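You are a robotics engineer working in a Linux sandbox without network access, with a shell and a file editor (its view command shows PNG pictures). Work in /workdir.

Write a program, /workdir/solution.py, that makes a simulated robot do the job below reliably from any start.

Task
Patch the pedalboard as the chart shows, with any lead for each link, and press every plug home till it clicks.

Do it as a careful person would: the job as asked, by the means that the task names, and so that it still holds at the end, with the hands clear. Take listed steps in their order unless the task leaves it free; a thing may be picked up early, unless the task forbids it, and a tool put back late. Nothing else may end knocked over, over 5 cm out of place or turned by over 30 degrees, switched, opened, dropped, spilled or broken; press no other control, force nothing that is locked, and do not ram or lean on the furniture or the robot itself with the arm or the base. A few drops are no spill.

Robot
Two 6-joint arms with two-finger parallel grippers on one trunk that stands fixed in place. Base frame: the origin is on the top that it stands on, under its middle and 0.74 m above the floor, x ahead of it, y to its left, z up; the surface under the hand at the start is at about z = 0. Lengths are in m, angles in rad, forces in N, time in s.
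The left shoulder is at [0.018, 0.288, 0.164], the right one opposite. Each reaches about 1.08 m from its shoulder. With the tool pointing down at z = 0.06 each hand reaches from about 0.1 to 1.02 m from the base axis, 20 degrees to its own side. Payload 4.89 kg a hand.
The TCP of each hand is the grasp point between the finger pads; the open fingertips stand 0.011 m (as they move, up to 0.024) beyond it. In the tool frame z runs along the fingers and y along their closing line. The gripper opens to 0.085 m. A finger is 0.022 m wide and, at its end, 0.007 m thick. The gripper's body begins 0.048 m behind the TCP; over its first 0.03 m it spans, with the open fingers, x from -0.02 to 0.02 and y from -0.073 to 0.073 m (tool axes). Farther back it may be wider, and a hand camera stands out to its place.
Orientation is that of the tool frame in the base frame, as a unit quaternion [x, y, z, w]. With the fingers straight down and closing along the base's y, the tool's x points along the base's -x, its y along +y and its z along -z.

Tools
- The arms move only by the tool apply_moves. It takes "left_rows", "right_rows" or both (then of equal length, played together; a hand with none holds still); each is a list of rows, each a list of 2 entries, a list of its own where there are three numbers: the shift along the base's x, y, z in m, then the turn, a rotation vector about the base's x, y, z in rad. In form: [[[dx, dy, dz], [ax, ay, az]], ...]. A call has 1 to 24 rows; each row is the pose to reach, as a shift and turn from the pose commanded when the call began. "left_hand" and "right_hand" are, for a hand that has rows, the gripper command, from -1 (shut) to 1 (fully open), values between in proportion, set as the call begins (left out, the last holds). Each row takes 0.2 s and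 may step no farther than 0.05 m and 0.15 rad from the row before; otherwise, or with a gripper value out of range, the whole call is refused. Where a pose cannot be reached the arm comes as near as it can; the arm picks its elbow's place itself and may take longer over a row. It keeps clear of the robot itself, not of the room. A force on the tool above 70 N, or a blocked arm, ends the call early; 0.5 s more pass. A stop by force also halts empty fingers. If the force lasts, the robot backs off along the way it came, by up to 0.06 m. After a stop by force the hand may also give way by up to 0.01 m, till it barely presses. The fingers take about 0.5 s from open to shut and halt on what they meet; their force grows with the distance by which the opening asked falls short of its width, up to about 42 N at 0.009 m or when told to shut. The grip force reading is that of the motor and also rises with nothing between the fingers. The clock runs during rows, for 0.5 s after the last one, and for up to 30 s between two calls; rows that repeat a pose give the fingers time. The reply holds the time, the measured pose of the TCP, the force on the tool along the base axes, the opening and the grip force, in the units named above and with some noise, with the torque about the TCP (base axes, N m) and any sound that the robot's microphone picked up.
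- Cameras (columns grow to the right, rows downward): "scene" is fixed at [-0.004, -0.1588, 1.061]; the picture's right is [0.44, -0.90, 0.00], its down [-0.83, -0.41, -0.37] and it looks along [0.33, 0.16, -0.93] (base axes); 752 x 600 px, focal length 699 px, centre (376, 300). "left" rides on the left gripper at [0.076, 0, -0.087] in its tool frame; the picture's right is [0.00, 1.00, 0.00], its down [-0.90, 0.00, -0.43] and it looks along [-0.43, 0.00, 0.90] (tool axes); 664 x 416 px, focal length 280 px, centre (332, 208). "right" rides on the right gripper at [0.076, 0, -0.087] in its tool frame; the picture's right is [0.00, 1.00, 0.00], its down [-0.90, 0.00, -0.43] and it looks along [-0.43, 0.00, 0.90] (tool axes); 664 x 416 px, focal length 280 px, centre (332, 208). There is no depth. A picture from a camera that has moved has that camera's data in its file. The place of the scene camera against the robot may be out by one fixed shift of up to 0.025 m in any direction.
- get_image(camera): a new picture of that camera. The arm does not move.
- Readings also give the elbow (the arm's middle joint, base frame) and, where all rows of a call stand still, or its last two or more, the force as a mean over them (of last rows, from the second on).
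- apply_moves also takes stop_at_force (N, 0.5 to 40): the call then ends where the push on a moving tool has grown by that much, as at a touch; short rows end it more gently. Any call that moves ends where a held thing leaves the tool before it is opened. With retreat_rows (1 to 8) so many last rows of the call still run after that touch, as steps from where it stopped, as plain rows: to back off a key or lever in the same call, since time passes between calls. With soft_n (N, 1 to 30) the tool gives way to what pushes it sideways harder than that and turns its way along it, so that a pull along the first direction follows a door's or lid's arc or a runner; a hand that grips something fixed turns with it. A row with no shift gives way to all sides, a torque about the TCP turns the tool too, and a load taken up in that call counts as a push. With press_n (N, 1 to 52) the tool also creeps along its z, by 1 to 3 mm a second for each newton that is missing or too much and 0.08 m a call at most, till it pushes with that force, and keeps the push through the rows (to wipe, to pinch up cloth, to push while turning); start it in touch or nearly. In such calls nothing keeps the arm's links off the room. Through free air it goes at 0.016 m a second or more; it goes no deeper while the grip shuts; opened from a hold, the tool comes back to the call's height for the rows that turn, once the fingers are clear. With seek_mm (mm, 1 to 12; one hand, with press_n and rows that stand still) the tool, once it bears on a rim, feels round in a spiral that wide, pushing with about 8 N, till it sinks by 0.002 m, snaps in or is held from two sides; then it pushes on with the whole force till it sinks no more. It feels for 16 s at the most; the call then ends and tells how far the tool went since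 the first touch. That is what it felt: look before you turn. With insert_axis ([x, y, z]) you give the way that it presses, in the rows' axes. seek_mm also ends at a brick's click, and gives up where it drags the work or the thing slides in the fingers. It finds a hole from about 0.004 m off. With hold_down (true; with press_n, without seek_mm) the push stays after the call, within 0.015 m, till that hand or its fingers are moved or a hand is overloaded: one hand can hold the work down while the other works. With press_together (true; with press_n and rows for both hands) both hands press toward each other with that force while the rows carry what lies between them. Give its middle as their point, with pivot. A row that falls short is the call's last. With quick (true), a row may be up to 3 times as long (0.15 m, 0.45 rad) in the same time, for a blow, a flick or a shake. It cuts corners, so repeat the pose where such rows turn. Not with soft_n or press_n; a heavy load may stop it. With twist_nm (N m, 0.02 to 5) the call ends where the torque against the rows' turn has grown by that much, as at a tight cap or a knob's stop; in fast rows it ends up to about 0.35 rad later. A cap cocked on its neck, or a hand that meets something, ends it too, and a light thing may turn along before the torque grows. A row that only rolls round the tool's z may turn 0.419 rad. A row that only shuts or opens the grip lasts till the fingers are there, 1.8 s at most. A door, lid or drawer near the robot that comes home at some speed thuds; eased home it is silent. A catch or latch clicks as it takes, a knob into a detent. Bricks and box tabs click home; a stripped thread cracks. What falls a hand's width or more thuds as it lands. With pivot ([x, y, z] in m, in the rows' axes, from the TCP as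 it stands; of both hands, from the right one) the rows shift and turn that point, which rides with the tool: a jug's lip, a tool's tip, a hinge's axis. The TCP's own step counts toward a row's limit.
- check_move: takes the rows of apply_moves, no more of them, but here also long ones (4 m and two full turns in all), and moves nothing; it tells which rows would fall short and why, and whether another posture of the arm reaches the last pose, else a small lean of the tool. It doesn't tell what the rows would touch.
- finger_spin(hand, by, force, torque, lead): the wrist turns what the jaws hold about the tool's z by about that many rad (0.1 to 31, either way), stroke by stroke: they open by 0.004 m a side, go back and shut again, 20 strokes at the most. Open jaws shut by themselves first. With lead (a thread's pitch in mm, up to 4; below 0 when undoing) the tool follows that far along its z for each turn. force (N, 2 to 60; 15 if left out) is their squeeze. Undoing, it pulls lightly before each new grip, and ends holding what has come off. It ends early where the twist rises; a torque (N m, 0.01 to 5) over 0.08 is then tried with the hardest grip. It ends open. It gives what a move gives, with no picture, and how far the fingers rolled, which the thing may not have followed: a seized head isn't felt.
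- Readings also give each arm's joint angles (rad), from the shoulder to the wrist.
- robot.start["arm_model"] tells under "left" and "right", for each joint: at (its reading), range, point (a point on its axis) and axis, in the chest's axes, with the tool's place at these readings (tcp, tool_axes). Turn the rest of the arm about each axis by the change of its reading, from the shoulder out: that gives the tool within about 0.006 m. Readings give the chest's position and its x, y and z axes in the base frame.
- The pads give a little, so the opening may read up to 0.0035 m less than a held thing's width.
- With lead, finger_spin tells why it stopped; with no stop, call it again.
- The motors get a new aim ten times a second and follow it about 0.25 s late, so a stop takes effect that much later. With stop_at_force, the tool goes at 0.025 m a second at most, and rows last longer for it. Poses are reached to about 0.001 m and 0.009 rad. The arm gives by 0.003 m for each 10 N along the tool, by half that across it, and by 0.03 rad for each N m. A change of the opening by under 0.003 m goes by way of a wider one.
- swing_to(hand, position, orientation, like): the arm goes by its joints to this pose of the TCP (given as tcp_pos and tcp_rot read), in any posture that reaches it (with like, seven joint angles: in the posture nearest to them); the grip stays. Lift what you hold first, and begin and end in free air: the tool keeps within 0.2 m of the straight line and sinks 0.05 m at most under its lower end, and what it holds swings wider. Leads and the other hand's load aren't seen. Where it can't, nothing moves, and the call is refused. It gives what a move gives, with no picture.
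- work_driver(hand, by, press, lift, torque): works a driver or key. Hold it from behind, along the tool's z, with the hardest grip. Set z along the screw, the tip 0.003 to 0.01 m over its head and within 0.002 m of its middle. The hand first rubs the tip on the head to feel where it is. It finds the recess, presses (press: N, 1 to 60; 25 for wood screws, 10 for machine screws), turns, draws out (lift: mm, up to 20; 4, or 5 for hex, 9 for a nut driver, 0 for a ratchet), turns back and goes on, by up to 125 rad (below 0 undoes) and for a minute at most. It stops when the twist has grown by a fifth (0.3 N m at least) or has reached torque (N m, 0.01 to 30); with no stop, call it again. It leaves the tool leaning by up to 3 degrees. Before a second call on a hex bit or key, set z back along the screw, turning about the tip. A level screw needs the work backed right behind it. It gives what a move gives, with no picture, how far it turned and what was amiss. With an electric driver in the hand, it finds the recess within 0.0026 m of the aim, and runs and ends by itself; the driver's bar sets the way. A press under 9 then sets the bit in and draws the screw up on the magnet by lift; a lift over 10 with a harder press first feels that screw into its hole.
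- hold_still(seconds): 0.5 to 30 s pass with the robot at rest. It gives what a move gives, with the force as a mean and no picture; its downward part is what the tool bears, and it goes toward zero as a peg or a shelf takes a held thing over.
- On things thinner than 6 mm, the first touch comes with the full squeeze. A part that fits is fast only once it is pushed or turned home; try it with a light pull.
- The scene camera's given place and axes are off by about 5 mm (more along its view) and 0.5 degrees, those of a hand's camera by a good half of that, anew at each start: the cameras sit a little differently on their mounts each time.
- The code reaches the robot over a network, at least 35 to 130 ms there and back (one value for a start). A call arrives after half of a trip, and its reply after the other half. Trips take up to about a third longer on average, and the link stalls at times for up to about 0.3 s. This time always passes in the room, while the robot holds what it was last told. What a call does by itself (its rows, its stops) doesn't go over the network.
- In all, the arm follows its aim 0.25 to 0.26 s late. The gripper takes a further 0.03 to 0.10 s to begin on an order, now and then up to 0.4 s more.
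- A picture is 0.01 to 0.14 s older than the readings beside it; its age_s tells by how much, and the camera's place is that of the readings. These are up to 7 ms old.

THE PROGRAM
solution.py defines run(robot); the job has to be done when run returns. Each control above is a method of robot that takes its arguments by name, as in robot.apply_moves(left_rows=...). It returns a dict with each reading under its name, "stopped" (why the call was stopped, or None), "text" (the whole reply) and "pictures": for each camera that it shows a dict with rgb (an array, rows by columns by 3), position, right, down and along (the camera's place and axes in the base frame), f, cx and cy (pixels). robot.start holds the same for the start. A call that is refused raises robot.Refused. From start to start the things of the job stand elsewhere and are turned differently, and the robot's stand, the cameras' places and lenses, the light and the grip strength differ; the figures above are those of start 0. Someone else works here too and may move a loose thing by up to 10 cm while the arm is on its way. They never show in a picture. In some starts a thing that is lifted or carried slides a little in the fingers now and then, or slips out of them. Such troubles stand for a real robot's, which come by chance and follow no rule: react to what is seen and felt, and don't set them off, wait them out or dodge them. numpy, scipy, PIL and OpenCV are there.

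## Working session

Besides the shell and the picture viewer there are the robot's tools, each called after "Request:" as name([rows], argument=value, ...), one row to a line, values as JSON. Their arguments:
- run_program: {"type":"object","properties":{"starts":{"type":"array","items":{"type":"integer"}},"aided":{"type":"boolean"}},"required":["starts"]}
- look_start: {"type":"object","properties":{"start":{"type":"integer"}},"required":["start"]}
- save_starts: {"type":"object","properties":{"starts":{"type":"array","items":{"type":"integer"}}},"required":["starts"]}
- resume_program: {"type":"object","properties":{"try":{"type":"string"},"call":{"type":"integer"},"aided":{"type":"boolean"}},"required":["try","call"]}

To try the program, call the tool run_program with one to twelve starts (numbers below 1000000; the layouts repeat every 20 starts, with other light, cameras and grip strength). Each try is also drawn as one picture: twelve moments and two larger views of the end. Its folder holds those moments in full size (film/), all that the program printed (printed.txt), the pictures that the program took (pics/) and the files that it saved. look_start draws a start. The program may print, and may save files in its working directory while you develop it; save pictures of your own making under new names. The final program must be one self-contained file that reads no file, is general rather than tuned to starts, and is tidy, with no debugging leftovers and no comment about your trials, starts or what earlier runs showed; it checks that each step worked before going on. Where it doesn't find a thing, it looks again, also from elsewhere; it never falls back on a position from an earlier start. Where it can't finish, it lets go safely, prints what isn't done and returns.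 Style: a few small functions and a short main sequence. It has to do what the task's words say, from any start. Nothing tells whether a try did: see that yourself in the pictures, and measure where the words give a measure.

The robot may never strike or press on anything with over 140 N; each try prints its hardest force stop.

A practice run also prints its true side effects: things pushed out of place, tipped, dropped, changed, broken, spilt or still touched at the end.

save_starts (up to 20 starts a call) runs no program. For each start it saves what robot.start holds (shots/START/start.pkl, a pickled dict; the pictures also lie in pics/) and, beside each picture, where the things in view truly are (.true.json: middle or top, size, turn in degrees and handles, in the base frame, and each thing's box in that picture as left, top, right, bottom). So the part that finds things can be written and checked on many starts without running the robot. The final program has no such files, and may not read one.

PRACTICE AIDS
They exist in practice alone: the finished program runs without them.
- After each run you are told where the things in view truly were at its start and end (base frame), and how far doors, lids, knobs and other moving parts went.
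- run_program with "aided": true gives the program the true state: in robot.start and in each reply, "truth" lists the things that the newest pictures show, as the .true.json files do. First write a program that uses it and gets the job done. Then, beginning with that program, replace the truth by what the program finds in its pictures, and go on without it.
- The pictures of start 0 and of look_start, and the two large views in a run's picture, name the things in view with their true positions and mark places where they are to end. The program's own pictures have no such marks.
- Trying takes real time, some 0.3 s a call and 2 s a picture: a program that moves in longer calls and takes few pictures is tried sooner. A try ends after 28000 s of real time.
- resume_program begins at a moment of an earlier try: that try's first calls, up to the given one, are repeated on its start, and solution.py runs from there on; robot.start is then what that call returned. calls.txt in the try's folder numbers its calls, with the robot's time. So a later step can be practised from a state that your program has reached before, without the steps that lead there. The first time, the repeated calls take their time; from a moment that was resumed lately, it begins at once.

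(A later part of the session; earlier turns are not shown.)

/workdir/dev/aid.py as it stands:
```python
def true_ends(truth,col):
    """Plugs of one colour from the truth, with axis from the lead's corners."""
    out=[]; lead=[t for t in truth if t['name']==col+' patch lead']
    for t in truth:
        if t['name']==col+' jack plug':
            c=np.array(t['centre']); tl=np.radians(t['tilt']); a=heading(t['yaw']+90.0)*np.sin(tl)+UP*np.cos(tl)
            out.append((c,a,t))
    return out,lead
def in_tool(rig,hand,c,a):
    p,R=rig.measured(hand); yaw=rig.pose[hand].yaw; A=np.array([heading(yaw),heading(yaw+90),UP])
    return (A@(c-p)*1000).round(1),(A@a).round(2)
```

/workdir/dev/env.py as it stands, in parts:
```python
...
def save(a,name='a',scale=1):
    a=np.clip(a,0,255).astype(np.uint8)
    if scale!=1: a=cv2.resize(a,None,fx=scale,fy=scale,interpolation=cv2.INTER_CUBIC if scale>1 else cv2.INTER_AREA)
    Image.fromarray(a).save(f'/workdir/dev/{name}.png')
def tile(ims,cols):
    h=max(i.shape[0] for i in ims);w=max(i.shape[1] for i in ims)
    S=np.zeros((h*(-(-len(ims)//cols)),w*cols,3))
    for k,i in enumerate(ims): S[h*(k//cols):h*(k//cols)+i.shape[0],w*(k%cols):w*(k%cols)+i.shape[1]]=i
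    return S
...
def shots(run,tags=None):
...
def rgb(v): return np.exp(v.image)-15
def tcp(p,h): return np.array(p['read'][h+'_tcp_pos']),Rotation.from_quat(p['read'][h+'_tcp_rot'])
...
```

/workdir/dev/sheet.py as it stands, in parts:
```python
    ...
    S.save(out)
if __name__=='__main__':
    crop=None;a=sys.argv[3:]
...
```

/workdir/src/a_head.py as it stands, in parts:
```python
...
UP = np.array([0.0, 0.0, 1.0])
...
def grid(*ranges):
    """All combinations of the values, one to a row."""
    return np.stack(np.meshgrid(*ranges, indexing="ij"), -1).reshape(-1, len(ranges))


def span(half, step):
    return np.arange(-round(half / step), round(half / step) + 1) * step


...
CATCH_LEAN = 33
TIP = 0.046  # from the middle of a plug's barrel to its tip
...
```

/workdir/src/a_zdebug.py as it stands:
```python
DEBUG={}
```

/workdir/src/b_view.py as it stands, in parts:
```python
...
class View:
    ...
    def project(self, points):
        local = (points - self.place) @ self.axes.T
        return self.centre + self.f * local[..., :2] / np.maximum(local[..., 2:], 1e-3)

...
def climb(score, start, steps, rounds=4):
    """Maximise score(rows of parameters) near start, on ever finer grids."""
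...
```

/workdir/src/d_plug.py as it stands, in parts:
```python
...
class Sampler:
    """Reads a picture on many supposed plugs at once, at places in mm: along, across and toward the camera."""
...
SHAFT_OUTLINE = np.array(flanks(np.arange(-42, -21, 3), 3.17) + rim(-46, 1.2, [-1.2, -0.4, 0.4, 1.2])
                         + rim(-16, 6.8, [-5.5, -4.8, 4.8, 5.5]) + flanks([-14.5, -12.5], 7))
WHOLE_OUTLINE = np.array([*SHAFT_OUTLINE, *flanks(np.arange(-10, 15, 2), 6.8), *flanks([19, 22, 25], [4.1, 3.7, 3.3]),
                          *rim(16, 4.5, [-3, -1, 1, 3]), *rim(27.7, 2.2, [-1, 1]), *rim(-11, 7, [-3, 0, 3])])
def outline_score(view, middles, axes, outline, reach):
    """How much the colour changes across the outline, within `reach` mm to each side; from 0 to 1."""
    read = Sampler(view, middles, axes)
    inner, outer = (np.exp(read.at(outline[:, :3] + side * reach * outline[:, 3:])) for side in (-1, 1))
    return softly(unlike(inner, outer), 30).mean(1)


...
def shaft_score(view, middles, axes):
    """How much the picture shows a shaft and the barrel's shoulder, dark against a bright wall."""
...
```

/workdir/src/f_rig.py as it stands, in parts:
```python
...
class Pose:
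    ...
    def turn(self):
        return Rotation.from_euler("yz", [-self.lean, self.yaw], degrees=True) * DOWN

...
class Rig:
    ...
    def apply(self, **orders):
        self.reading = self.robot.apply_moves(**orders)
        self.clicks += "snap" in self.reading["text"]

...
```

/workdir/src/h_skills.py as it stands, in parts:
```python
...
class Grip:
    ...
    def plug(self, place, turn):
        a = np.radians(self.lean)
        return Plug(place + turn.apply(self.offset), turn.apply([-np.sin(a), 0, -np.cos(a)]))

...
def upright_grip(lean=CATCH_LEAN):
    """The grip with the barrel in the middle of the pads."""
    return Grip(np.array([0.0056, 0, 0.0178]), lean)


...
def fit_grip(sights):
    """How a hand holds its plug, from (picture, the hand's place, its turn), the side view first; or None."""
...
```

```bash
cd /workdir && cat src/k_plug.py src/m_job.py dev/hook.py dev/main.py; cat dev/env.py; cat dev/t22.py; cat dev/st.py; ls runs
```

```text
# ---------------------------------------------------------------- plugging in

def over(grip, socket, yaw, height):
    """The pose that holds the plug upright with its tip this high over a socket."""
    return grip.pose(socket + (TIP + height) * UP, yaw)


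def drawn_back(pose):
    return pose.moved(-0.06 * pose.turn.apply(UP))


def plugging_yaws(rig, bench, sockets):
    """Headings at which both hands reach their sockets: a little inward, or outward where a hand's own base is near."""
    pairs = [pair for pair in itertools.product(range(-60, 76, 15), repeat=2) if 0 <= sum(pair) <= 60]
    for inward in sorted(pairs, key=lambda pair: np.linalg.norm(np.array(pair) - 16) + 0.3 * abs(sum(pair) - 32)):
        yaws = {hand: bench.board.yaw - SIDE[hand] * angle for hand, angle in zip(HANDS, inward)}
        ways = {}
        for hand in HANDS:
            high, low, home, past = [over(rig.grips[hand], sockets[hand], yaws[hand], height) for height in (0.17, 0.03, -SHAFT, -SHAFT - 0.015)]
            if fits(bench, home, CAMERA_SHAPE):
                ways[hand] = [high, low, past, drawn_back(home), drawn_back(home).moved(0.22 * UP)]
        if len(ways) == 2 and rig.reaches(ways):
            return yaws
    max(rig.grips.values(), key=lambda grip: grip.lean).trusted = False
    raise Trouble("the sockets are out of reach with these grips")


def ease_off(rig, hand):
    """Take the push off a plug, so that the arm doesn't spring down when the fingers open."""
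    push = rig.reading[hand + "_ft_force"][2]
    rig.move({hand: rig.pose[hand].moved(max(push - 3, 0) / ARM_STIFFNESS * UP)})
    rig.resync(hand)


def press_home(rig, hand, socket, yaw):
    """Guide the plug into its socket, and press till it clicks."""
    grip, clicks = rig.grips[hand], rig.clicks

    def depth():
        return socket[2] - grip.plug(*rig.measured(hand)).at(-TIP)[2]

    hole = find_hole(rig.look(hand), socket, 0.005)
    DEBUG['log']('hole', None if hole is None else (hole - socket) * 1000)
    rig.go({hand: over(grip, socket, yaw, 0.004)}, pace=0.01)
    rig.resync(hand)
    rig.go({hand: over(grip, socket, yaw, 0.003)})
    rig.move({hand: over(grip, socket, yaw, -0.012)}, pace=0.003, stop_at_force=8)
    DEBUG['log']('depth', depth())
    if depth() < 0.006:
        rig.apply(**{hand + "_rows": [STILL] * 3}, press_n=10, seek_mm=5, insert_axis=[0, 0, -1])
        rig.resync(hand)
        DEBUG['log']('sought depth', depth())
    if depth() < 0.006:
        raise Trouble("the plug did not enter its socket")
    for force in (28, 38):
        rig.move({hand: rig.pose[hand].moved((depth() - SHAFT - force / ARM_STIFFNESS) * UP)}, pace=0.004, stop_at_force=force)
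        DEBUG['log']('home depth', depth(), rig.clicks - clicks)
        if rig.clicks > clicks and depth() > SHAFT - 0.004:
            return ease_off(rig, hand)
    raise Trouble("the plug did not click")


def back_off(rig, hands):
    """Open the fingers a little, and draw them back along the tool."""
    for hand in hands:
        rig.grips.pop(hand, None)
    rig.grip(hands, 0.025)
    rig.go({hand: drawn_back(rig.pose[hand]) for hand in hands}, pace=0.015)


def plug_in(rig, bench, link):
    sockets = dict(zip(HANDS, bench.board.sockets[sorted(link)]))
    yaws = plugging_yaws(rig, bench, sockets)
    for height in (0.17, 0.03):
        rig.go({hand: over(rig.grips[hand], sockets[hand], yaws[hand], height) for hand in HANDS}, pace=0.03)
    for hand in HANDS:
        press_home(rig, hand, sockets[hand], yaws[hand])


# ---------------------------------------------------------------- the job

def patch(rig, bench, link):
    """Make one link, going on from whatever the hands hold."""
    if not rig.grips:
        pick_up(rig, bench)
    for hand in HANDS:
        if hand not in rig.grips:
            catch(rig, hand)
    for hand in HANDS:
        if not rig.grips[hand].serves():
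            let_hang(rig, hand)
            catch(rig, hand)
    measure_grips(rig)
    plug_in(rig, bench, link)


def recover(rig):
    """After a step has failed: see which hands still hold a plug, and bring all up into free air."""
    rig.wait(1.0)
    for hand in HANDS:
        rig.resync(hand)
    rig.grips = {hand: grip for hand, grip in rig.grips.items() if rig.holds(hand)}
    empty = [hand for hand in HANDS if hand not in rig.grips]
    shut = [hand for hand in empty if rig.gap(hand) < 0.02]
    if shut:
        rig.grip(shut, 0.025)
    for hand in empty:
        if rig.grips and unlike(rig.pose[hand].place, HANG_AT) < 0.1:
            rig.go({hand: rig.pose[hand].moved(-0.1 * heading(rig.pose[hand].yaw))}, pace=0.02)
    rise(rig, 0.35)
    for hand in sorted(empty, key=lambda hand: SIDE[hand] * rig.pose[hand].place[1]):
        swing_back(rig, hand)
        rig.go({hand: rest_pose(hand)})


def put_down(rig, bench):
    """Lay a lead that is still held on the table, beside the board."""
    if len(rig.grips) == 2:
        let_hang(rig, "left")
        rig.go({"left": rig.pose["left"].moved(-0.1 * heading(rig.pose["left"].yaw))})
        rig.go({"left": rest_pose("left")})
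    for hand, grip in list(rig.grips.items()):
        y, lean = min(bench.board.middle[1] + SIDE[hand] * 0.31, 0.38), min(grip.lean - 90, 0) * (grip.lean > 45)
        for x, z in [(0.24, 0.55), (0.24, 0.36), (0.33, 0.1)]:
            rig.go({hand: Pose(np.array([x, y, z]), 0, lean)}, calm=True)
        rig.move({hand: rig.pose[hand].moved(-0.07 * UP)}, pace=0.005, stop_at_force=3)
        del rig.grips[hand]
        rig.grip([hand], AJAR)
        rise(rig, 0.38)


def make_link(rig, bench, link):
    """Try a link several times over. Tells whether both plugs clicked."""
    for attempt in range(10):
        try:
            if attempt:
                recover(rig)
            if attempt == 6:
                put_down(rig, bench)
            patch(rig, bench, link)
        except Trouble as trouble:
            print("trying again:", trouble)
            DEBUG['log']('TROUBLE', trouble)
            continue
        back_off(rig, HANDS)
        rig.go({hand: rig.pose[hand].moved([-0.02, 0, 0.22]) for hand in HANDS})
        return True
    return False


def job(robot):
    rig = Rig(robot)
    bench = study(rig)
    DEBUG['calib'] = bench.board.middle, bench.board.yaw, rig.mounts
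    for link in bench.links:
        if not make_link(rig, bench, link):
            print("not done:", link)
            recover(rig)
            put_down(rig, bench)
            break
    rig.go({hand: rest_pose(hand) for hand in HANDS})


# ---- dev hooks
import pickle, time, json, sys
np.set_printoptions(precision=4, suppress=True, linewidth=170)
class Spy:
    def __init__(s, robot):
        s.r=robot; s.start=robot.start; s.Refused=robot.Refused; s.n=0; s.f=open('log.txt','w'); s.truth=robot.start.get('truth'); s.pics=[]; s.t=0; s.t0=time.time(); s.last=robot.start
    def __getattr__(s,name):
        fn=getattr(s.r,name)
        def call(**k):
            r=fn(**k); s.n+=1; s.t=r.get('time',s.t)
            if 'truth' in r: s.truth=r['truth']
            if 'left_tcp_pos' in r: s.last=r
            if name=='get_image':
                s.pics.append(dict(n=s.n,cam=k['camera'],tag=(who(),k['camera'],None),truth=r.get('truth'),read={a:b for a,b in s.last.items() if a.startswith(('left_','right_'))}))
                s.log('pic',k['camera'],who())
            else:
                extra=[l for l in r['text'].split('\n') if not l.startswith(('left_','right_','chest','time','head pan','left joints','right joints','stops so far','hardest press'))]
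                hs=[h for h in HANDS if h+'_rows' in k]
                s.log(who(),name,{a:(len(b) if a.endswith('rows') else b) for a,b in k.items()},r.get('stopped') or '',extra or '',
                      *[ '| %s %s F%s g%.4f'%(h[0],np.array(r[h+'_tcp_pos']),r[h+'_ft_force'],r[h+'_finger_gap']) for h in hs if h+'_tcp_pos' in r])
            return r
        return call
    def log(s,*a):
        print(s.n,'t%.1f'%s.t,'r%d'%(time.time()-s.t0),*a,file=s.f,flush=True)
    def done(s):
        pickle.dump(s.pics,open('pics.pkl','wb'))
def who():
    f=sys._getframe(2)
    while f.f_code.co_name in ('call','apply','move','go','grip','wait','look','look_from','reaches','<listcomp>','<dictcomp>'): f=f.f_back
    return f.f_code.co_name
def run(robot):
    robot=Spy(robot); DEBUG['log']=robot.log
    try: job(robot)
    except Trouble as e: print('TROUBLE',e)
    finally:
        robot.done(); pickle.dump(DEBUG.get('calib'),open('calib.pkl','wb'))
import sys,glob,pickle,time,json,os
import numpy as np
from PIL import Image
np.set_printoptions(precision=4, suppress=True, linewidth=170)
src=''.join(open(f).read() for f in sorted(glob.glob('/workdir/src/[a-x]_*.py')))
exec(compile(src,'src','exec'))
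def load(f):
    p=json.load(open(f.replace('.png','.json'))); p['rgb']=np.array(Image.open(f).convert('RGB')); return p
def view(f,mount=np.zeros(6)):
    return View(f.split('_')[-1][:-4],load(f),mount)
def survey(s):
    d=f'/workdir/runs/0{11 if s<10 else 12}_start{s}'
    fs=[f for f in sorted(glob.glob(d+'/pics/*.png')) if '/000_' not in f]
    return [view(f) for f in fs], pickle.load(open(d+'/truth.pkl','rb'))
def save(a,name='a',scale=1):
    a=np.clip(a,0,255).astype(np.uint8)
    if scale!=1: a=cv2.resize(a,None,fx=scale,fy=scale,interpolation=cv2.INTER_CUBIC if scale>1 else cv2.INTER_AREA)
    Image.fromarray(a).save(f'/workdir/dev/{name}.png')
def tile(ims,cols):
    h=max(i.shape[0] for i in ims);w=max(i.shape[1] for i in ims)
    S=np.zeros((h*(-(-len(ims)//cols)),w*cols,3))
    for k,i in enumerate(ims): S[h*(k//cols):h*(k//cols)+i.shape[0],w*(k%cols):w*(k%cols)+i.shape[1]]=i
    return S
def truths(s):
    out=[]
    for c in ('scene','left','right'):
        j=json.load(open(f'/workdir/shots/{s}/pics/000_{c}.true.json'))
        out+= j if isinstance(j,list) else j.get('things',j)
    return out+[t for T in survey(s)[1] for t in T]
def true_plugs(s):
    out=[]
    for t in truths(s):
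        if 'jack plug' in t['name']:
            a=heading(t['yaw']+90.0); c=np.array(t['centre'])+a*0.009
            if not any(np.linalg.norm(c-o[1])<0.008 for o in out): out.append((t['name'].split()[0],c,a,t['tilt']))
    return out
exec(open('/workdir/dev/aid.py').read())
def shots(run,tags=None):
    d='/workdir/runs/'+run; P=pickle.load(open(d+'/pics.pkl','rb'))
    fs=[f for f in sorted(glob.glob(d+'/pics/*.png')) if '/000_' not in f][-len(P):]
    mounts=pickle.load(open(d+'/calib.pkl','rb'))[2] if os.path.exists(d+'/calib.pkl') else {}
    out=[]
    for p,f in zip(P,fs):
        assert f.endswith(p['cam']+'.png')
        t=p['tag']; t0=t[0] if isinstance(t,tuple) else t
        if tags is None or t0 in tags:
            p['file']=f; p['view']=view(f,mounts.get(p['cam'],np.zeros(6))); out.append(p)
    return out
def rgb(v): return np.exp(v.image)-15
def tcp(p,h): return np.array(p['read'][h+'_tcp_pos']),Rotation.from_quat(p['read'][h+'_tcp_rot'])
def true_plug(p):
    """centre and unsigned axis of the tagged plug"""
    _,hand,col=p['tag']; place,R=tcp(p,hand)
    c,a,t=min(true_ends(p['truth'],col)[0],key=lambda e:unlike(e[0],place-0.03*UP))
    return c,a
def rectify(v,m,a,s=5,lo=-52,hi=36,w=16):
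    al=np.arange(lo*s,hi*s)/s; ac=np.arange(-w*s,w*s)/s
    return np.exp(Sampler(v,m[None],a[None])(al,ac)[0])-15
exec(open('/workdir/dev/env.py').read())
ims=[]
for a in sys.argv[1:]:
    run,n=a.split(':'); n=int(n)
    for p in shots(run,['measure_grips']):
        if n-3<=p['n']<=n:
            im=rgb(p['view'])[60:416,172:492].copy(); cv2.putText(im,'%s %d'%(run[-2:],p['n']),(5,20),0,0.6,(255,255,0),2); ims.append(im)
save(tile(ims,4),scale=1.3)
import re,glob,sys,numpy as np
for d in sorted(glob.glob('/workdir/runs/'+sys.argv[1]),key=lambda d:(d.split('/')[-1][:3],int(d.split('start')[1]))):
    L=open(d+'/log.txt').read().split('\n')
    leans=[ '/'.join(str(round(float(x))) for x in re.findall(r'lean=(?:np.float64\()?(-?[\d.]+)',l)) or 'None' for l in L if re.search(r' grips \{',l) and 'measure_grips' not in l]
    seeks=sum('seek_mm' in l for l in L)
    F=[(np.array(eval(m[1])),l) for l in L if 'press_home' in l and "'stop_at_force': 8" in l for m in re.finditer(r'F(\[[^\]]*\])',l)]
    H=[np.array(eval(m[1])) for l in L if 'press_home' in l and 'snap' in l for m in re.finditer(r'F(\[[^\]]*\])',l)]
    dep=[float(l.split()[-2]) for l in L if 'home depth' in l]
    other=[(round(np.linalg.norm(eval(m[1]))),l.split()[0],l.split()[3]) for l in L if l[:1].isdigit() and 'press_home' not in l for m in re.finditer(r'F(\[[^\]]*\])',l)]
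    holes=[np.linalg.norm(np.array(l.split('hole')[1].strip(' []').split(),float)) if 'None' not in l else -1 for l in L if ' hole ' in l]
    print(d.split('/')[-1],'leans',*leans,'seeks',seeks,'closein',sum(' lean ' in l for l in L),'far',sum(' far ' in l for l in L))
    print('   enter F',*['%.0f'%np.linalg.norm(f) for f,l in F],'| home lat',*['%.0f'%np.linalg.norm(f[:2]) for f in H],'| depth %.1f-%.1f'%(min(dep,default=0)*1e3,max(dep,default=0)*1e3),len(dep),'| holes',*['%.1f'%h for h in holes])
    print('   other',*['%s@%s:%s'%o for o in sorted(other)[::-1][:4]],*[' '.join(l.split()[:1]+l.split()[4:])[:70] for l in L if 'TROUBLE' in l])
002_start4
003_start4
004_start4
005_start4
006_start4
007_start4
008_start4
009_start4
010_start1
011_start0
011_start1
011_start2
011_start3
011_start4
011_start5
011_start6
011_start7
011_start8
011_start9
012_start10
012_start11
012_start12
012_start13
012_start14
012_start15
012_start16
012_start17
012_start18
012_start19
013_start11
013_start14
013_start16
013_start2
013_start8
013_start9
014_start0
015_start0
016_start8
017_start8
018_start0
018_start8
019_start2
019_start8
020_start20
020_start22
020_start28
020_start31
021_start0
022_start40
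022_start41
022_start43
022_start45
022_start49
022_start51
022_start53
022_start54
023_start0
024_start8
025_start60
025_start61
025_start69
025_start71
025_start74
025_start79
026_start80
026_start81
026_start82
026_start83
026_start84
026_start85
026_start86
026_start87
026_start88
026_start92
026_start94
026_start99
```

```bash
cd /workdir && export OMP_NUM_THREADS=1 OPENBLAS_NUM_THREADS=1 && cat dev/t13.py; cat dev/lg.py; python dev/lg.py 026_start84 'grips|lean |TROUBLE' 260 360-460 | head -20; python dev/lg.py 026_start88 'grips|lean |TROUBLE' 260 380-460 | head -20
```

```text
exec(open('/workdir/dev/env.py').read())
for r in sys.argv[1:]:
    S=shots(r,['side'])
    for i,p in enumerate(S):
        _,hand,col=p['tag']; q=S[i^2]; place,R=tcp(p,hand)
        t=time.time(); g=fit_grip([(p['view'],place,R),(q['view'],*tcp(q,hand))]); t=time.time()-t
        c,a=true_plug(p)
        if g is None: print('none',DEBUG['grip']); continue
        f=g.plug(place,R); h=unit(R.apply(UP)*[1,1,0]); A=np.array([h,np.cross(UP,h),UP])
        print(r,p['n'],hand,(A@(f.at(-0.009)-c)*1000).round(1),(A@f.axis)[:2].round(3),(A@a)[:2].round(3),'%.2f'%DEBUG['grip'][0],DEBUG['grip'][1].round(2),'%.1f'%g.lean,'%.2f'%t)
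import sys,re
f=sys.argv[1]; pat=sys.argv[2] if len(sys.argv)>2 else '.'; w=int(sys.argv[3]) if len(sys.argv)>3 else 150
lo,hi=(map(int,sys.argv[4].split('-')) if len(sys.argv)>4 else (0,1e9))
for l in open(f'/workdir/runs/{f}/log.txt'):
    if not l[0].isdigit(): continue
    if re.search(pat,l) and lo<=int(l.split()[0])<=hi:
        l=re.sub(r"'head pan[^\]]*\]'|Plug\(middle=|axis=|score=|np\.float32|(?<=\.\d{4})\d+|apply_moves |np\.float64|array|_rows'|'|r\d+ ",'',l.rstrip()); l=re.sub(r'\s+',' ',l); print(l[:w])
361 t493.4 lean -3.5 4.0 0.6 33.0 -2.7505 ([ 0.2825, -0.0043, 0.275 ]), ([-0.017 , 0.0449, 0.9988]), (0.7019))
372 t511.3 lean -12.4 5.7 -0.3 33.0 0.3295 ([0.2741, 0.0044, 0.2836]), ([ 0.2314, -0.0898, 0.9687]), (0.7087))
375 t515.4 lean 0.1 5.8 -0.0 33.0 0.2983 ([0.2741, 0.0045, 0.2835]), ([ 0.2281, -0.089 , 0.9696]), (0.6789))
378 t522.6 measure_grips {left: 8, right: 8} | l [0.3749 0.0227 0.4957] F[0.6, 0.6, -0.8] g0.0132 | r [ 0.3539 -0.0807 0.4792] F[0.1, 0.0, -0.4] g0.0134
379 t522.6 pic right measure_grips
380 t524.5 measure_grips {right: 6, left: 6} | l [0.3558 0.0821 0.4793] F[0.0, 0.8, -0.9] g0.0136 | r [ 0.3754 -0.0237 0.4992] F[-0.2, 1.4, 0.4] g0.0134
381 t524.5 pic left measure_grips
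381 t524.5 grips {left: Grip(offset=([0.0134, 0.0004, 0.0101]), lean=(33.3000), trusted=True), right: Grip(offset=([-0.0087, 0.0003, 0.0108]), lean=(47.25), trusted=True)}
381 t524.5 TROUBLE a plug sits badly in the fingers
392 t541.8 lean -12.4 -1.2 2.6 33.0 -3.1368 ([0.2802, 0.0067, 0.278 ]), ([ 0.1917, -0.1371, 0.9718]), (0.7071))
395 t545.8 lean -6.1 -0.2 0.2 33.0 -5.0040 ([0.2769, 0.0014, 0.2782]), ([ 0.1635, -0.16 , 0.9735]), (0.7150))
398 t549.5 lean 0.9 -0.3 -0.4 33.0 -4.5597 ([0.2774, 0.0022, 0.2779]), ([ 0.1685, -0.1538, 0.9736]), (0.6926))
401 t556.8 measure_grips {left: 8, right: 8} | l [0.3825 0.0167 0.4961] F[0.3, -0.3, 0.2] g0.0131 | r [ 0.3547 -0.0805 0.478 ] F[0.4, -0.1, -0.9] g0.0142
402 t556.8 pic right measure_grips
403 t558.8 measure_grips {right: 6, left: 6} | l [0.3544 0.0806 0.4788] F[-0.2, -0.7, -0.6] g0.0137 | r [ 0.3766 -0.0212 0.4976] F[0.4, -0.4, -0.8] g0.0142
404 t558.8 pic left measure_grips
404 t558.8 grips {left: Grip(offset=([0.0144, 0.0002, 0.0099]), lean=(33.45), trusted=True), right: Grip(offset=([0.0075, 0.0007, 0.0157]), lean=(27.75), trusted=True)}
389 t539.9 lean 9.8 -1.8 -4.5 33.0 6.9635 ([ 0.2803, -0.0301, 0.2856]), ([ 0.2667, -0.0169, 0.9636]), (0.7446))
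392 t543.8 lean -8.5 -2.3 1.9 38.3063 3.3532 ([ 0.2766, -0.0224, 0.2875]), ([0.2418, 0.0387, 0.9696]), (0.7564))
395 t547.5 lean -3.4 -2.3 -0.2 38.3063 1.9791 ([ 0.2752, -0.0192, 0.2873]), ([0.2227, 0.0559, 0.9733]), (0.7459))
398 t554.9 measure_grips {left: 8, right: 8} | l [0.3758 0.0245 0.4959] F[0.5, -0.1, 0.6] g0.0135 | r [ 0.3552 -0.0823 0.4784] F[0.0, -0.5, -0.6] g0.0136
399 t554.9 pic right measure_grips
400 t556.6 measure_grips {right: 5, left: 5} | l [0.3547 0.081 0.4772] F[0.2, -0.7, -0.8] g0.0135 | r [ 0.3755 -0.0249 0.4963] F[-0.2, 0.3, 0.1] g0.0136
401 t556.6 pic left measure_grips
401 t556.6 grips {left: Grip(offset=([0.0018, 0.0006, 0.0102]), lean=(48.3499), trusted=True), right: Grip(offset=([0.012 , 0.0003, 0.0136]), lean=(34.0500), trusted=True)}
401 t556.6 TROUBLE a plug sits badly in the fingers
412 t573.6 lean 2.6 0.2 -0.4 33.0 4.8513 ([ 0.2784, -0.0206, 0.2787]), ([0.244 , 0.012 , 0.9697]), (0.7574))
415 t580.9 measure_grips {left: 8, right: 8} | l [0.3754 0.023 0.4993] F[0.1, -0.8, 0.4] g0.0133 | r [ 0.3555 -0.0829 0.4806] F[0.1, 0.2, -1.3] g0.0136
416 t580.9 pic right measure_grips
417 t582.6 measure_grips {right: 5, left: 5} | l [0.3551 0.081 0.4789] F[-0.2, 0.7, -0.4] g0.0133 | r [ 0.382 -0.0178 0.4966] F[-0.1, -0.6, 0.3] g0.0136
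418 t582.6 pic left measure_grips
418 t582.6 grips {left: Grip(offset=([-0.0009, 0.0004, 0.025 ]), lean=(34.35), trusted=True), right: Grip(offset=([0.0123, 0.0007, 0.0138]), lean=(32.05), trusted=True)}
```

```bash
cd /workdir && export OMP_NUM_THREADS=1 OPENBLAS_NUM_THREADS=1 && cat > dev/t23.py <<'E'
exec(open('/workdir/dev/env.py').read())
ims=[]
for a in sys.argv[1:]:
    run,n,hand=a.split(':'); n=int(n)
    S=[p for p in shots(run,['measure_grips']) if n-3<=p['n']<=n]
    side=[p for p in S if p['cam']!=hand][0]; own=[p for p in S if p['cam']==hand][0]
    g=fit_grip([(side['view'],*tcp(side,hand)),(own['view'],*tcp(own,hand))])
    print(a,g,DEBUG['grip'])
    for p in (side,own):
        v=p['view']; place,R=tcp(p,hand); im=rgb(v).copy()
        c=v.project(upright_grip().plug(place,R).middle-0.01*UP); s=4; h=70 if p is side else 100
        s=4 if p is side else 2.8
        M=np.array([[s,0,280-s*c[0]],[0,s,280-s*c[1]]]); im=cv2.warpAffine(im,M,(560,560),flags=cv2.INTER_CUBIC)
        if g:
            f=g.plug(place,R); Sm=Sampler(v,f.middle[None],f.axis[None])
            pts=v.project(f.middle+WHOLE_OUTLINE[:,:3]/1000@Sm.frames[0])
            for q in pts: cv2.circle(im,tuple(int(round(x)) for x in (M@np.r_[q,1])),1,(0,255,0),-1)
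        cv2.putText(im,a[4:],(5,20),0,0.6,(255,255,0),2); ims.append(im)
save(tile(ims,4),scale=0.8)
E
python dev/t23.py 026_start84:381:right 026_start88:401:left 026_start99:227:right 026_start86:85:left
```

```text
026_start84:381:right Grip(offset=array([-0.0087,  0.0003,  0.0108]), lean=np.float64(47.25), trusted=True) (np.float32(0.72471213), array([0.5333, 0.3575], dtype=float32))
026_start88:401:left Grip(offset=array([0.0018, 0.0006, 0.0102]), lean=np.float64(48.34999999999999), trusted=True) (np.float32(0.6831747), array([0.4979, 0.5123], dtype=float32))
026_start99:227:right Grip(offset=array([ 0.0014, -0.0003,  0.0141]), lean=np.float64(31.45), trusted=True) (np.float32(0.7231882), array([0.6921, 0.7067], dtype=float32))
026_start86:85:left Grip(offset=array([ 0.0141, -0.0007,  0.0201]), lean=np.float64(68.9), trusted=True) (np.float32(0.71339226), array([0.8236, 0.8647], dtype=float32))
```

View /workdir/dev/a.png

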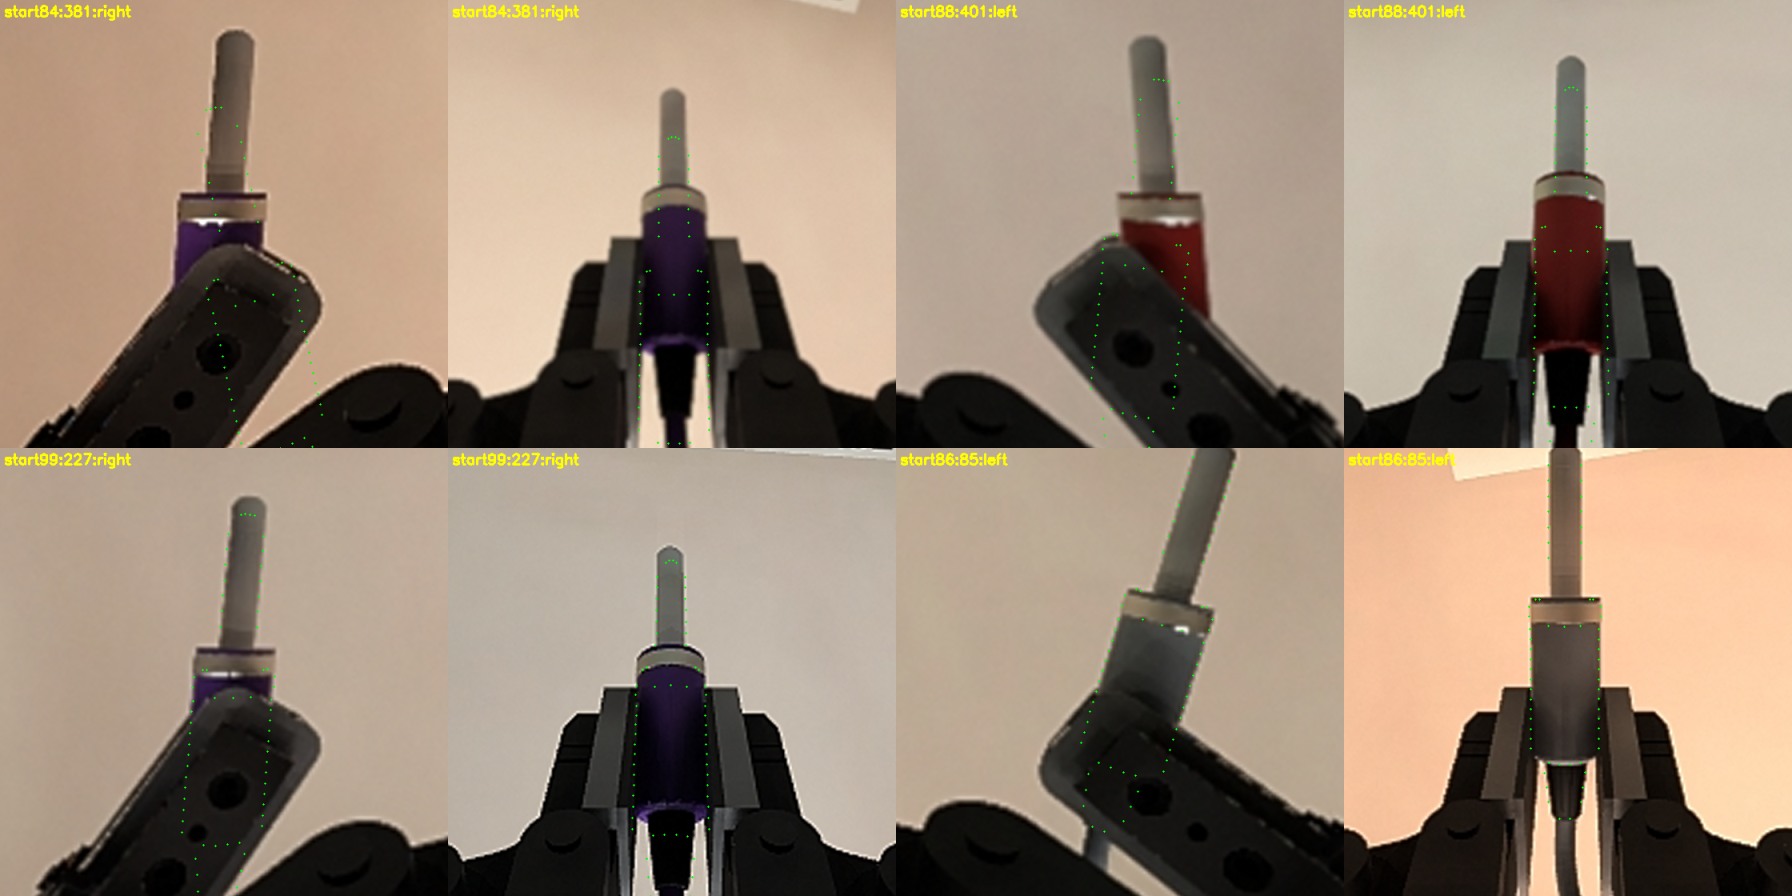

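```bash
cd /workdir && export OMP_NUM_THREADS=1 OPENBLAS_NUM_THREADS=1 && cat > dev/t24.py <<'E'
exec(open('/workdir/dev/env.py').read())
def cases(pattern):
    for d in sorted(glob.glob('/workdir/runs/'+pattern)):
        run=d.split('/')[-1]
        try: S=shots(run,['measure_grips'])
        except Exception as e: continue
        for a,b in zip(S[0::2],S[1::2]):
            for hand,side,own in (('left',a,b),('right',b,a)):
                assert side['cam']!=hand
                yield run,b['n'],hand,[(side['view'],*tcp(side,hand)),(own['view'],*tcp(own,hand))]
def plugs(p, place, turn):
    lean = np.radians(p[:, 3])
    axes = np.c_[-np.sin(lean), np.zeros(len(p)), -np.cos(lean)]
    return place + turn.apply(p[:, :3] + TIP * axes), turn.apply(axes)
if __name__=='__main__':
  for run,n,hand,sights in cases(sys.argv[1]):
    def edges(p, width):
        return np.array([outline_score(view, *plugs(p, *pose), SHAFT_OUTLINE, width) for view, *pose in sights])
    x, z, lean = grid(span(0.02, 0.0015), 0.018 + span(0.024, 0.0015), CATCH_LEAN + span(40, 4)).T
    guesses = np.c_[x + TIP * np.sin(np.radians(lean)), 0 * x, z + TIP * np.cos(np.radians(lean)), lean]
    scores = shaft_score(sights[0][0], *plugs(guesses, *sights[0][1:]))
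    p0 = p = guesses[scores.argmax()]
    for width in (2, 1.2, 0.7):
        p, _ = climb(lambda p: edges(p, width).mean(0), p, np.array([0.0004, 0.0004, 0.0004, 1]) * width, 2)
    e=edges(p[None],0.7).ravel(); drift=np.linalg.norm(p[:3]-p0[:3])*1e3
    if drift>2.5 or e.min()<0.72: print(run,n,hand,'%.2f'%scores.max(),e.round(2),'drift %.1f %.0f'%(drift,p[3]-p0[3]),'lean %.0f'%p[3])
    else: print('.',end='')
E
python dev/t24.py '02[56]_*' | cut -c1-150
```

```text
....025_start60 296 left 0.68 [0.78 0.78] drift 3.7 -1 lean 32
..025_start60 426 right 0.67 [0.8  0.79] drift 2.6 -0 lean 41
025_start60 540 left 0.66 [0.78 0.8 ] drift 3.7 -4 lean 33
.025_start61 79 left 0.75 [0.85 0.82] drift 3.2 1 lean 34
..025_start61 175 right 0.69 [0.8  0.83] drift 3.7 0 lean 37
025_start61 265 left 0.74 [0.85 0.82] drift 2.8 -0 lean 37
025_start61 265 right 0.71 [0.78 0.81] drift 3.9 -1 lean 40
025_start61 342 left 0.75 [0.83 0.81] drift 3.6 -1 lean 36
.025_start61 443 left 0.78 [0.85 0.83] drift 2.5 -5 lean 36
.025_start69 88 left 0.70 [0.81 0.81] drift 2.6 1 lean 26
025_start69 88 right 0.72 [0.82 0.8 ] drift 3.4 -0 lean 33
.025_start69 164 right 0.73 [0.83 0.83] drift 3.8 -2 lean 39
...025_start69 322 right 0.72 [0.82 0.82] drift 3.1 -1 lean 40
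025_start69 494 left 0.71 [0.8  0.83] drift 3.4 -1 lean 36
025_start69 494 right 0.74 [0.84 0.81] drift 6.6 -7 lean 38
025_start71 76 left 0.73 [0.85 0.82] drift 4.2 -2 lean 32
025_start71 76 right 0.72 [0.83 0.83] drift 3.4 -2 lean 31
025_start71 153 left 0.71 [0.83 0.81] drift 2.8 -1 lean 36
.....025_start71 414 left 0.73 [0.84 0.83] drift 7.1 -7 lean 30
.025_start74 79 left 0.74 [0.81 0.78] drift 2.6 -3 lean 30
025_start74 79 right 0.70 [0.76 0.79] drift 2.6 -3 lean 30
025_start74 177 left 0.75 [0.83 0.81] drift 4.0 -2 lean 39
..025_start74 271 right 0.71 [0.76 0.8 ] drift 2.9 -3 lean 30
.025_start74 407 right 0.70 [0.77 0.79] drift 2.8 -2 lean 31
.025_start74 517 right 0.70 [0.78 0.8 ] drift 2.8 -0 lean 33
025_start79 79 left 0.73 [0.83 0.85] drift 3.5 -2 lean 31
025_start79 79 right 0.68 [0.82 0.85] drift 2.7 -1 lean 40
025_start79 164 left 0.73 [0.83 0.84] drift 2.6 -1 lean 36
...025_start79 332 left 0.74 [0.84 0.84] drift 3.1 -2 lean 35
025_start79 332 right 0.72 [0.81 0.84] drift 4.0 -2 lean 35
...026_start80 86 right 0.69 [0.77 0.76] drift 3.0 -2 lean 35
..026_start80 228 left 0.71 [0.76 0.8 ] drift 3.7 -2 lean 31
026_start80 228 right 0.71 [0.79 0.76] drift 3.4 -1 lean 32
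026_start80 321 left 0.70 [0.77 0.8 ] drift 2.9 0 lean 33
026_start80 321 right 0.68 [0.76 0.73] drift 2.9 -2 lean 27
026_start80 428 left 0.69 [0.77 0.8 ] drift 3.0 0 lean 33
.026_start81 85 left 0.74 [0.86 0.82] drift 3.9 -1 lean 36
..026_start81 165 right 0.72 [0.81 0.86] drift 4.0 -2 lean 31
..026_start81 320 left 0.71 [0.84 0.81] drift 3.3 -0 lean 29
..026_start81 431 right 0.70 [0.8  0.85] drift 4.5 -6 lean 47
.026_start81 453 right 0.70 [0.81 0.82] drift 4.2 -5 lean 24
.026_start82 82 right 0.69 [0.79 0.85] drift 4.0 -3 lean 38
..026_start82 240 left 0.74 [0.83 0.76] drift 3.5 1 lean 26
026_start82 240 right 0.71 [0.77 0.84] drift 3.4 -1 lean 40
.026_start82 312 right 0.73 [0.79 0.85] drift 3.3 -1 lean 36
026_start82 385 left 0.75 [0.83 0.65] drift 5.2 -3 lean 30
.026_start83 82 left 0.75 [0.84 0.81] drift 2.7 -3 lean 30
026_start83 82 right 0.72 [0.78 0.82] drift 3.2 -0 lean 37
026_start83 167 left 0.73 [0.84 0.81] drift 2.8 -7 lean 34
026_start83 167 right 0.70 [0.77 0.81] drift 3.1 1 lean 34
..026_start83 310 left 0.73 [0.83 0.81] drift 4.2 -1 lean 32
026_start83 310 right 0.70 [0.78 0.8 ] drift 3.8 -0 lean 29
026_start83 401 left 0.73 [0.85 0.81] drift 3.4 -1 lean 32
026_start83 401 right 0.71 [0.77 0.82] drift 3.4 -0 lean 32
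026_start84 82 left 0.72 [0.82 0.85] drift 3.2 -4 lean 29
.026_start84 162 left 0.72 [0.83 0.87] drift 4.6 -4 lean 37
026_start84 162 right 0.72 [0.85 0.81] drift 4.2 -1 lean 32
.026_start84 236 right 0.74 [0.83 0.8 ] drift 3.7 -1 lean 36
.026_start84 310 right 0.72 [0.82 0.8 ] drift 3.4 -0 lean 29
.026_start84 381 right 0.72 [0.53 0.36] drift 0.6 2 lean 47
.026_start84 404 right 0.73 [0.84 0.8 ] drift 2.9 -1 lean 28
..026_start85 170 left 0.72 [0.83 0.82] drift 2.7 -6 lean 27
026_start85 170 right 0.69 [0.81 0.82] drift 3.8 -4 lean 33
..026_start85 318 left 0.72 [0.8  0.83] drift 2.8 -3 lean 30
...026_start86 85 left 0.71 [0.82 0.86] drift 2.6 -0 lean 69
..026_start86 105 right 0.70 [0.84 0.83] drift 2.7 -6 lean 51
.026_start86 188 right 0.72 [0.85 0.82] drift 2.8 -2 lean 43
.026_start86 260 right 0.71 [0.84 0.81] drift 6.9 -7 lean 30
026_start86 334 left 0.71 [0.82 0.81] drift 3.1 0 lean 29
......026_start87 155 right 0.70 [0.8  0.78] drift 2.8 2 lean 31
026_start87 231 left 0.71 [0.79 0.81] drift 3.7 -1 lean 40
......026_start88 79 right 0.66 [0.81 0.5 ] drift 5.3 3 lean 32
......026_start88 401 left 0.68 [0.5  0.51] drift 1.3 -5 lean 48
.026_start88 418 left 0.67 [0.8  0.83] drift 3.8 -3 lean 34
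..026_start92 79 right 0.71 [0.82 0.83] drift 2.5 -1 lean 32
...026_start92 225 right 0.72 [0.83 0.84] drift 3.9 -3 lean 30
..026_start92 386 left 0.74 [0.85 0.84] drift 2.7 -2 lean 39
.026_start94 88 left 0.74 [0.84 0.81] drift 2.7 -5 lean 32
026_start94 88 right 0.71 [0.77 0.85] drift 2.8 -2 lean 39
.026_start94 163 right 0.70 [0.8  0.83] drift 2.5 -2 lean 35
026_start94 258 left 0.75 [0.84 0.82] drift 2.6 -3 lean 30
026_start94 258 right 0.71 [0.78 0.83] drift 2.7 -2 lean 27
026_start94 381 left 0.74 [0.84 0.78] drift 2.7 -8 lean 29
026_start94 381 right 0.69 [0.77 0.81] drift 3.7 -4 lean 30
..026_start99 82 left 0.73 [0.86 0.8 ] drift 2.9 2 lean 32
026_start99 82 right 0.71 [0.82 0.86] drift 2.5 -1 lean 36
..026_start99 227 left 0.74 [0.84 0.82] drift 4.1 -8 lean 33
026_start99 227 right 0.72 [0.69 0.71] drift 9.0 -14 lean 31
026_start99 304 left 0.74 [0.86 0.83] drift 2.7 -4 lean 33
..026_start99 381 right 0.71 [0.82 0.86] drift 4.4 -3 lean 30
```

```bash
cd /workdir && export OMP_NUM_THREADS=1 OPENBLAS_NUM_THREADS=1 && cat > dev/t25.py <<'E'
import sys
src24=open('/workdir/dev/t24.py').read().split("if __name__")[0]
exec(src24)
def new_fit(sights):
    def edges(p, width):
        return np.array([outline_score(view, *plugs(p, *pose), SHAFT_OUTLINE, width) for view, *pose in sights])
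    def refined(p):
        for width in (2, 1.2, 0.7):
            p, score = climb(lambda p: edges(p, width).mean(0), p, np.array([0.0004, 0.0004, 0.0004, 1]) * width, 2)
        return p, score
    x, z, lean = grid(span(0.02, 0.0015), 0.018 + span(0.024, 0.0015), CATCH_LEAN + span(40, 4)).T
    guesses = np.c_[x + TIP * np.sin(np.radians(lean)), 0 * x, z + TIP * np.cos(np.radians(lean)), lean]
    scores = shaft_score(sights[0][0], *plugs(guesses, *sights[0][1:]))
    old=refined(guesses[scores.argmax()])[0]
    t=time.time()
    guesses = guesses[np.argsort(-scores)[:300]]
    p, _ = max([refined(p) for p in guesses[np.argsort(-edges(guesses, 2).mean(0))[:4]]], key=lambda fit: fit[1])
    return old,edges(old[None],0.7).ravel(),p,edges(p[None],0.7).ravel(),time.time()-t
E=[]
for run,n,hand,sights in cases(sys.argv[1]):
    old,eo,p,e,t=new_fit(sights); d=np.linalg.norm(p[:3]-old[:3])*1e3; E.append((*e,d,abs(p[3]-old[3]),t))
    if d>0.5 or abs(p[3]-old[3])>1.2 or e.min()<0.73: print(run,n,hand,eo.round(2),e.round(2),'d %.1f %.1f'%(d,p[3]-old[3]),'lean %.0f'%p[3],(p[:3]*1e3).round(1))
print(len(E),np.percentile(E,[0,5,50,95,100],axis=0))
E
python dev/t25.py '02[056]_*' | cut -c1-150
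```

```text
020_start20 83 left [0.77 0.72] [0.78 0.72] d 0.1 -0.2 lean 13 [20.5 -0.5 62.8]
026_start80 428 right [0.77 0.73] [0.77 0.73] d 0.0 0.0 lean 30 [30.3  0.  60.7]
026_start82 385 left [0.83 0.65] [0.83 0.65] d 0.9 0.8 lean 31 [22.4  3.4 70.7]
026_start83 239 right [0.77 0.82] [0.79 0.8 ] d 0.6 1.7 lean 31 [17.5  0.5 64.2]
026_start84 381 right [0.53 0.36] [0.82 0.8 ] d 15.4 -14.5 lean 33 [31.2  0.3 56.2]
026_start85 318 left [0.8  0.83] [0.83 0.83] d 0.7 0.1 lean 30 [30.   0.2 56.2]
026_start86 408 left [0.81 0.82] [0.81 0.83] d 0.6 1.4 lean 39 [39.8 -0.9 57.2]
026_start88 79 right [0.81 0.5 ] [0.49 0.53] d 29.9 10.1 lean 42 [16.3  1.4 43. ]
026_start88 401 left [0.5  0.51] [0.79 0.83] d 9.1 -8.1 lean 40 [40.5  0.4 48.8]
026_start94 88 left [0.84 0.81] [0.86 0.82] d 0.9 -1.7 lean 31 [33.9  0.2 52.2]
026_start94 258 right [0.78 0.83] [0.8  0.82] d 0.7 -0.8 lean 27 [27.8  0.8 56.3]
026_start99 227 right [0.69 0.71] [0.82 0.85] d 4.1 0.2 lean 32 [27.6 -0.6 56.8]
218 [[ 0.4927  0.5276  0.      0.      0.0976]
 [ 0.7698  0.7684  0.021   0.      0.12  ]
 [ 0.8199  0.8228  0.0872  0.125   0.1529]
 [ 0.8555  0.8563  0.2627  0.5075  0.2208]
 [ 0.8672  0.8678 29.8579 14.5     0.2482]]
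```

```bash
cd /workdir && export OMP_NUM_THREADS=1 OPENBLAS_NUM_THREADS=1 && python dev/t23.py 026_start88:79:right 026_start82:385:left;  python dev/lg.py 026_start88 'grips|lean |TROUBLE|depth|press_home' 200 60-115 | head -30;  python dev/lg.py 026_start82 'grips|lean |TROUBLE|depth|press_home' 200 375-410 | head -30
```

```text
026_start88:79:right Grip(offset=array([ 0.0022, -0.0049,  0.0313]), lean=np.float64(31.850000000000005), trusted=True) (np.float32(0.6577944), array([0.8071, 0.5021], dtype=float32))
026_start82:385:left Grip(offset=array([-0.0008,  0.0029,  0.03  ]), lean=np.float64(29.900000000000002), trusted=True) (np.float32(0.7503261), array([0.8265, 0.6502], dtype=float32))
62 t79.2 lean 0.3 -1.1 -1.2 36.9047 -1.5949 ([ 0.2919, -0.0144, 0.2727]), ([0.0149, 0.0363, 0.9992]), (0.7487))
73 t97.3 lean 4.0 2.2 -3.1 33.0 1.7969 ([0.2785, 0.013 , 0.2827]), ([ 0.2503, -0.0709, 0.9656]), (0.6851))
76 t104.5 measure_grips {left: 8, right: 8} | l [0.3764 0.0246 0.4991] F[0.2, 0.0, -0.3] g0.0141 | r [ 0.3544 -0.0803 0.4805] F[0.3, -0.7, -0.7] g0.0146
77 t104.5 pic right measure_grips
78 t106.4 measure_grips {right: 5, left: 5} | l [0.3541 0.0811 0.4777] F[0.1, 1.3, -1.0] g0.0141 | r [ 0.3759 -0.0235 0.4992] F[0.3, 0.0, -0.1] g0.0146
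79 t106.4 pic left measure_grips
79 t106.4 grips {left: Grip(offset=([0.0037, 0.0003, 0.0202]), lean=(33.7), trusted=True), right: Grip(offset=([ 0.0022, -0.0049, 0.0313]), lean=(31.8500), trusted=True)}
83 t110.5 pic left press_home
84 t111.9 press_home {left: 3} | l [0.4455 0.092 0.1332] F[-0.9, -0.4, -0.3] g0.0141
85 t112.7 press_home {left: 1} | l [0.4443 0.0931 0.1321] F[-0.1, -0.2, -0.8] g0.0141
86 t114.5 press_home {left: 6, stop_at_force: 8} | l [0.4446 0.0923 0.1173] F[-0.2, -0.5, 2.2] g0.0141
86 t114.5 depth 0.0114
87 t116.5 press_home {left: 7, stop_at_force: 28} [heard: snap] | l [0.4443 0.0924 0.0983] F[0.5, 1.7, 18.4] g0.0141
87 t116.5 home depth 0.0304 1
89 t117.4 pic right press_home
90 t118.8 press_home {right: 3} | r [ 0.4134 -0.096 0.1437] F[-0.6, 0.3, 0.0] g0.0139
91 t119.5 press_home {right: 1} | r [ 0.4148 -0.0968 0.14 ] F[1.1, -0.4, -0.3] g0.0139
92 t120.7 press_home {right: 5, stop_at_force: 8} stopped in row 3 (right hand): the force on the tool changed by as much as was asked; the commanded pose now lies on the rows line, as far along as th
92 t120.7 depth -0.0011
93 t127.2 press_home {right: 3, press_n: 10, seek_mm: 5, insert_axis: [0, 0, -1]} stopped in row 3 (right hand): it sank and bears again, or is held from two sides; the commanded pose is now the measu
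93 t127.2 sought depth 0.0169
94 t129.0 press_home {right: 6, stop_at_force: 28} [heard: snap] | r [ 0.416 -0.1005 0.1084] F[-1.7, -5.9, 22.5] g0.0139
94 t129.0 home depth 0.0287 1
379 t526.7 lean 4.8 -4.2 -3.9 33.0 3.1367 ([ 0.2779, -0.0226, 0.2892]), ([0.3013, 0.0684, 0.9511]), (0.6842))
382 t533.9 measure_grips {left: 8, right: 8} | l [0.3758 0.0236 0.498 ] F[-0.6, -0.4, 0.1] g0.0143 | r [ 0.3549 -0.0806 0.4788] F[-1.0, 0.1, -0.2] g0.0136
383 t533.9 pic right measure_grips
384 t535.8 measure_grips {right: 5, left: 5} | l [0.355 0.0811 0.4789] F[0.4, 0.2, 0.7] g0.0143 | r [ 0.3747 -0.0256 0.497 ] F[0.5, 0.0, -0.5] g0.0136
385 t535.8 pic left measure_grips
385 t535.8 grips {left: Grip(offset=([-0.0008, 0.0029, 0.03 ]), lean=(29.9000), trusted=True), right: Grip(offset=([0.0105, 0.0006, 0.0151]), lean=(35.95), trusted=True)}
389 t540.5 pic left press_home
390 t542.0 press_home {left: 3} | l [0.4083 0.2706 0.1394] F[-0.2, 0.2, -0.3] g0.0143
391 t542.8 press_home {left: 1} | l [0.4092 0.2713 0.1384] F[-0.1, 0.3, -0.1] g0.0143
392 t544.6 press_home {left: 6, stop_at_force: 8} | l [0.4086 0.2712 0.1251] F[-0.6, -0.3, 5.7] g0.0143
392 t544.6 depth 0.0102
393 t546.7 press_home {left: 7, stop_at_force: 28} [heard: snap] | l [0.4085 0.2723 0.1059] F[-4.9, 6.3, 25.5] g0.0134
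393 t546.7 home depth 0.0290 1
395 t547.5 pic right press_home
396 t549.0 press_home {right: 3} | r [0.4479 0.0823 0.1334] F[0.2, -1.5, 3.0] g0.0136
397 t549.8 press_home {right: 1} | r [0.4477 0.0819 0.1306] F[0.6, -1.2, 1.6] g0.0136
398 t551.7 press_home {right: 6, stop_at_force: 8} | r [0.4471 0.0825 0.1165] F[-1.2, -1.1, 5.9] g0.0136
398 t551.7 depth 0.0116
399 t553.7 press_home {right: 7, stop_at_force: 28} [heard: snap] | r [0.4468 0.083 0.0975] F[-3.4, -4.2, 22.0] g0.0136
399 t553.7 home depth 0.0306 1
```

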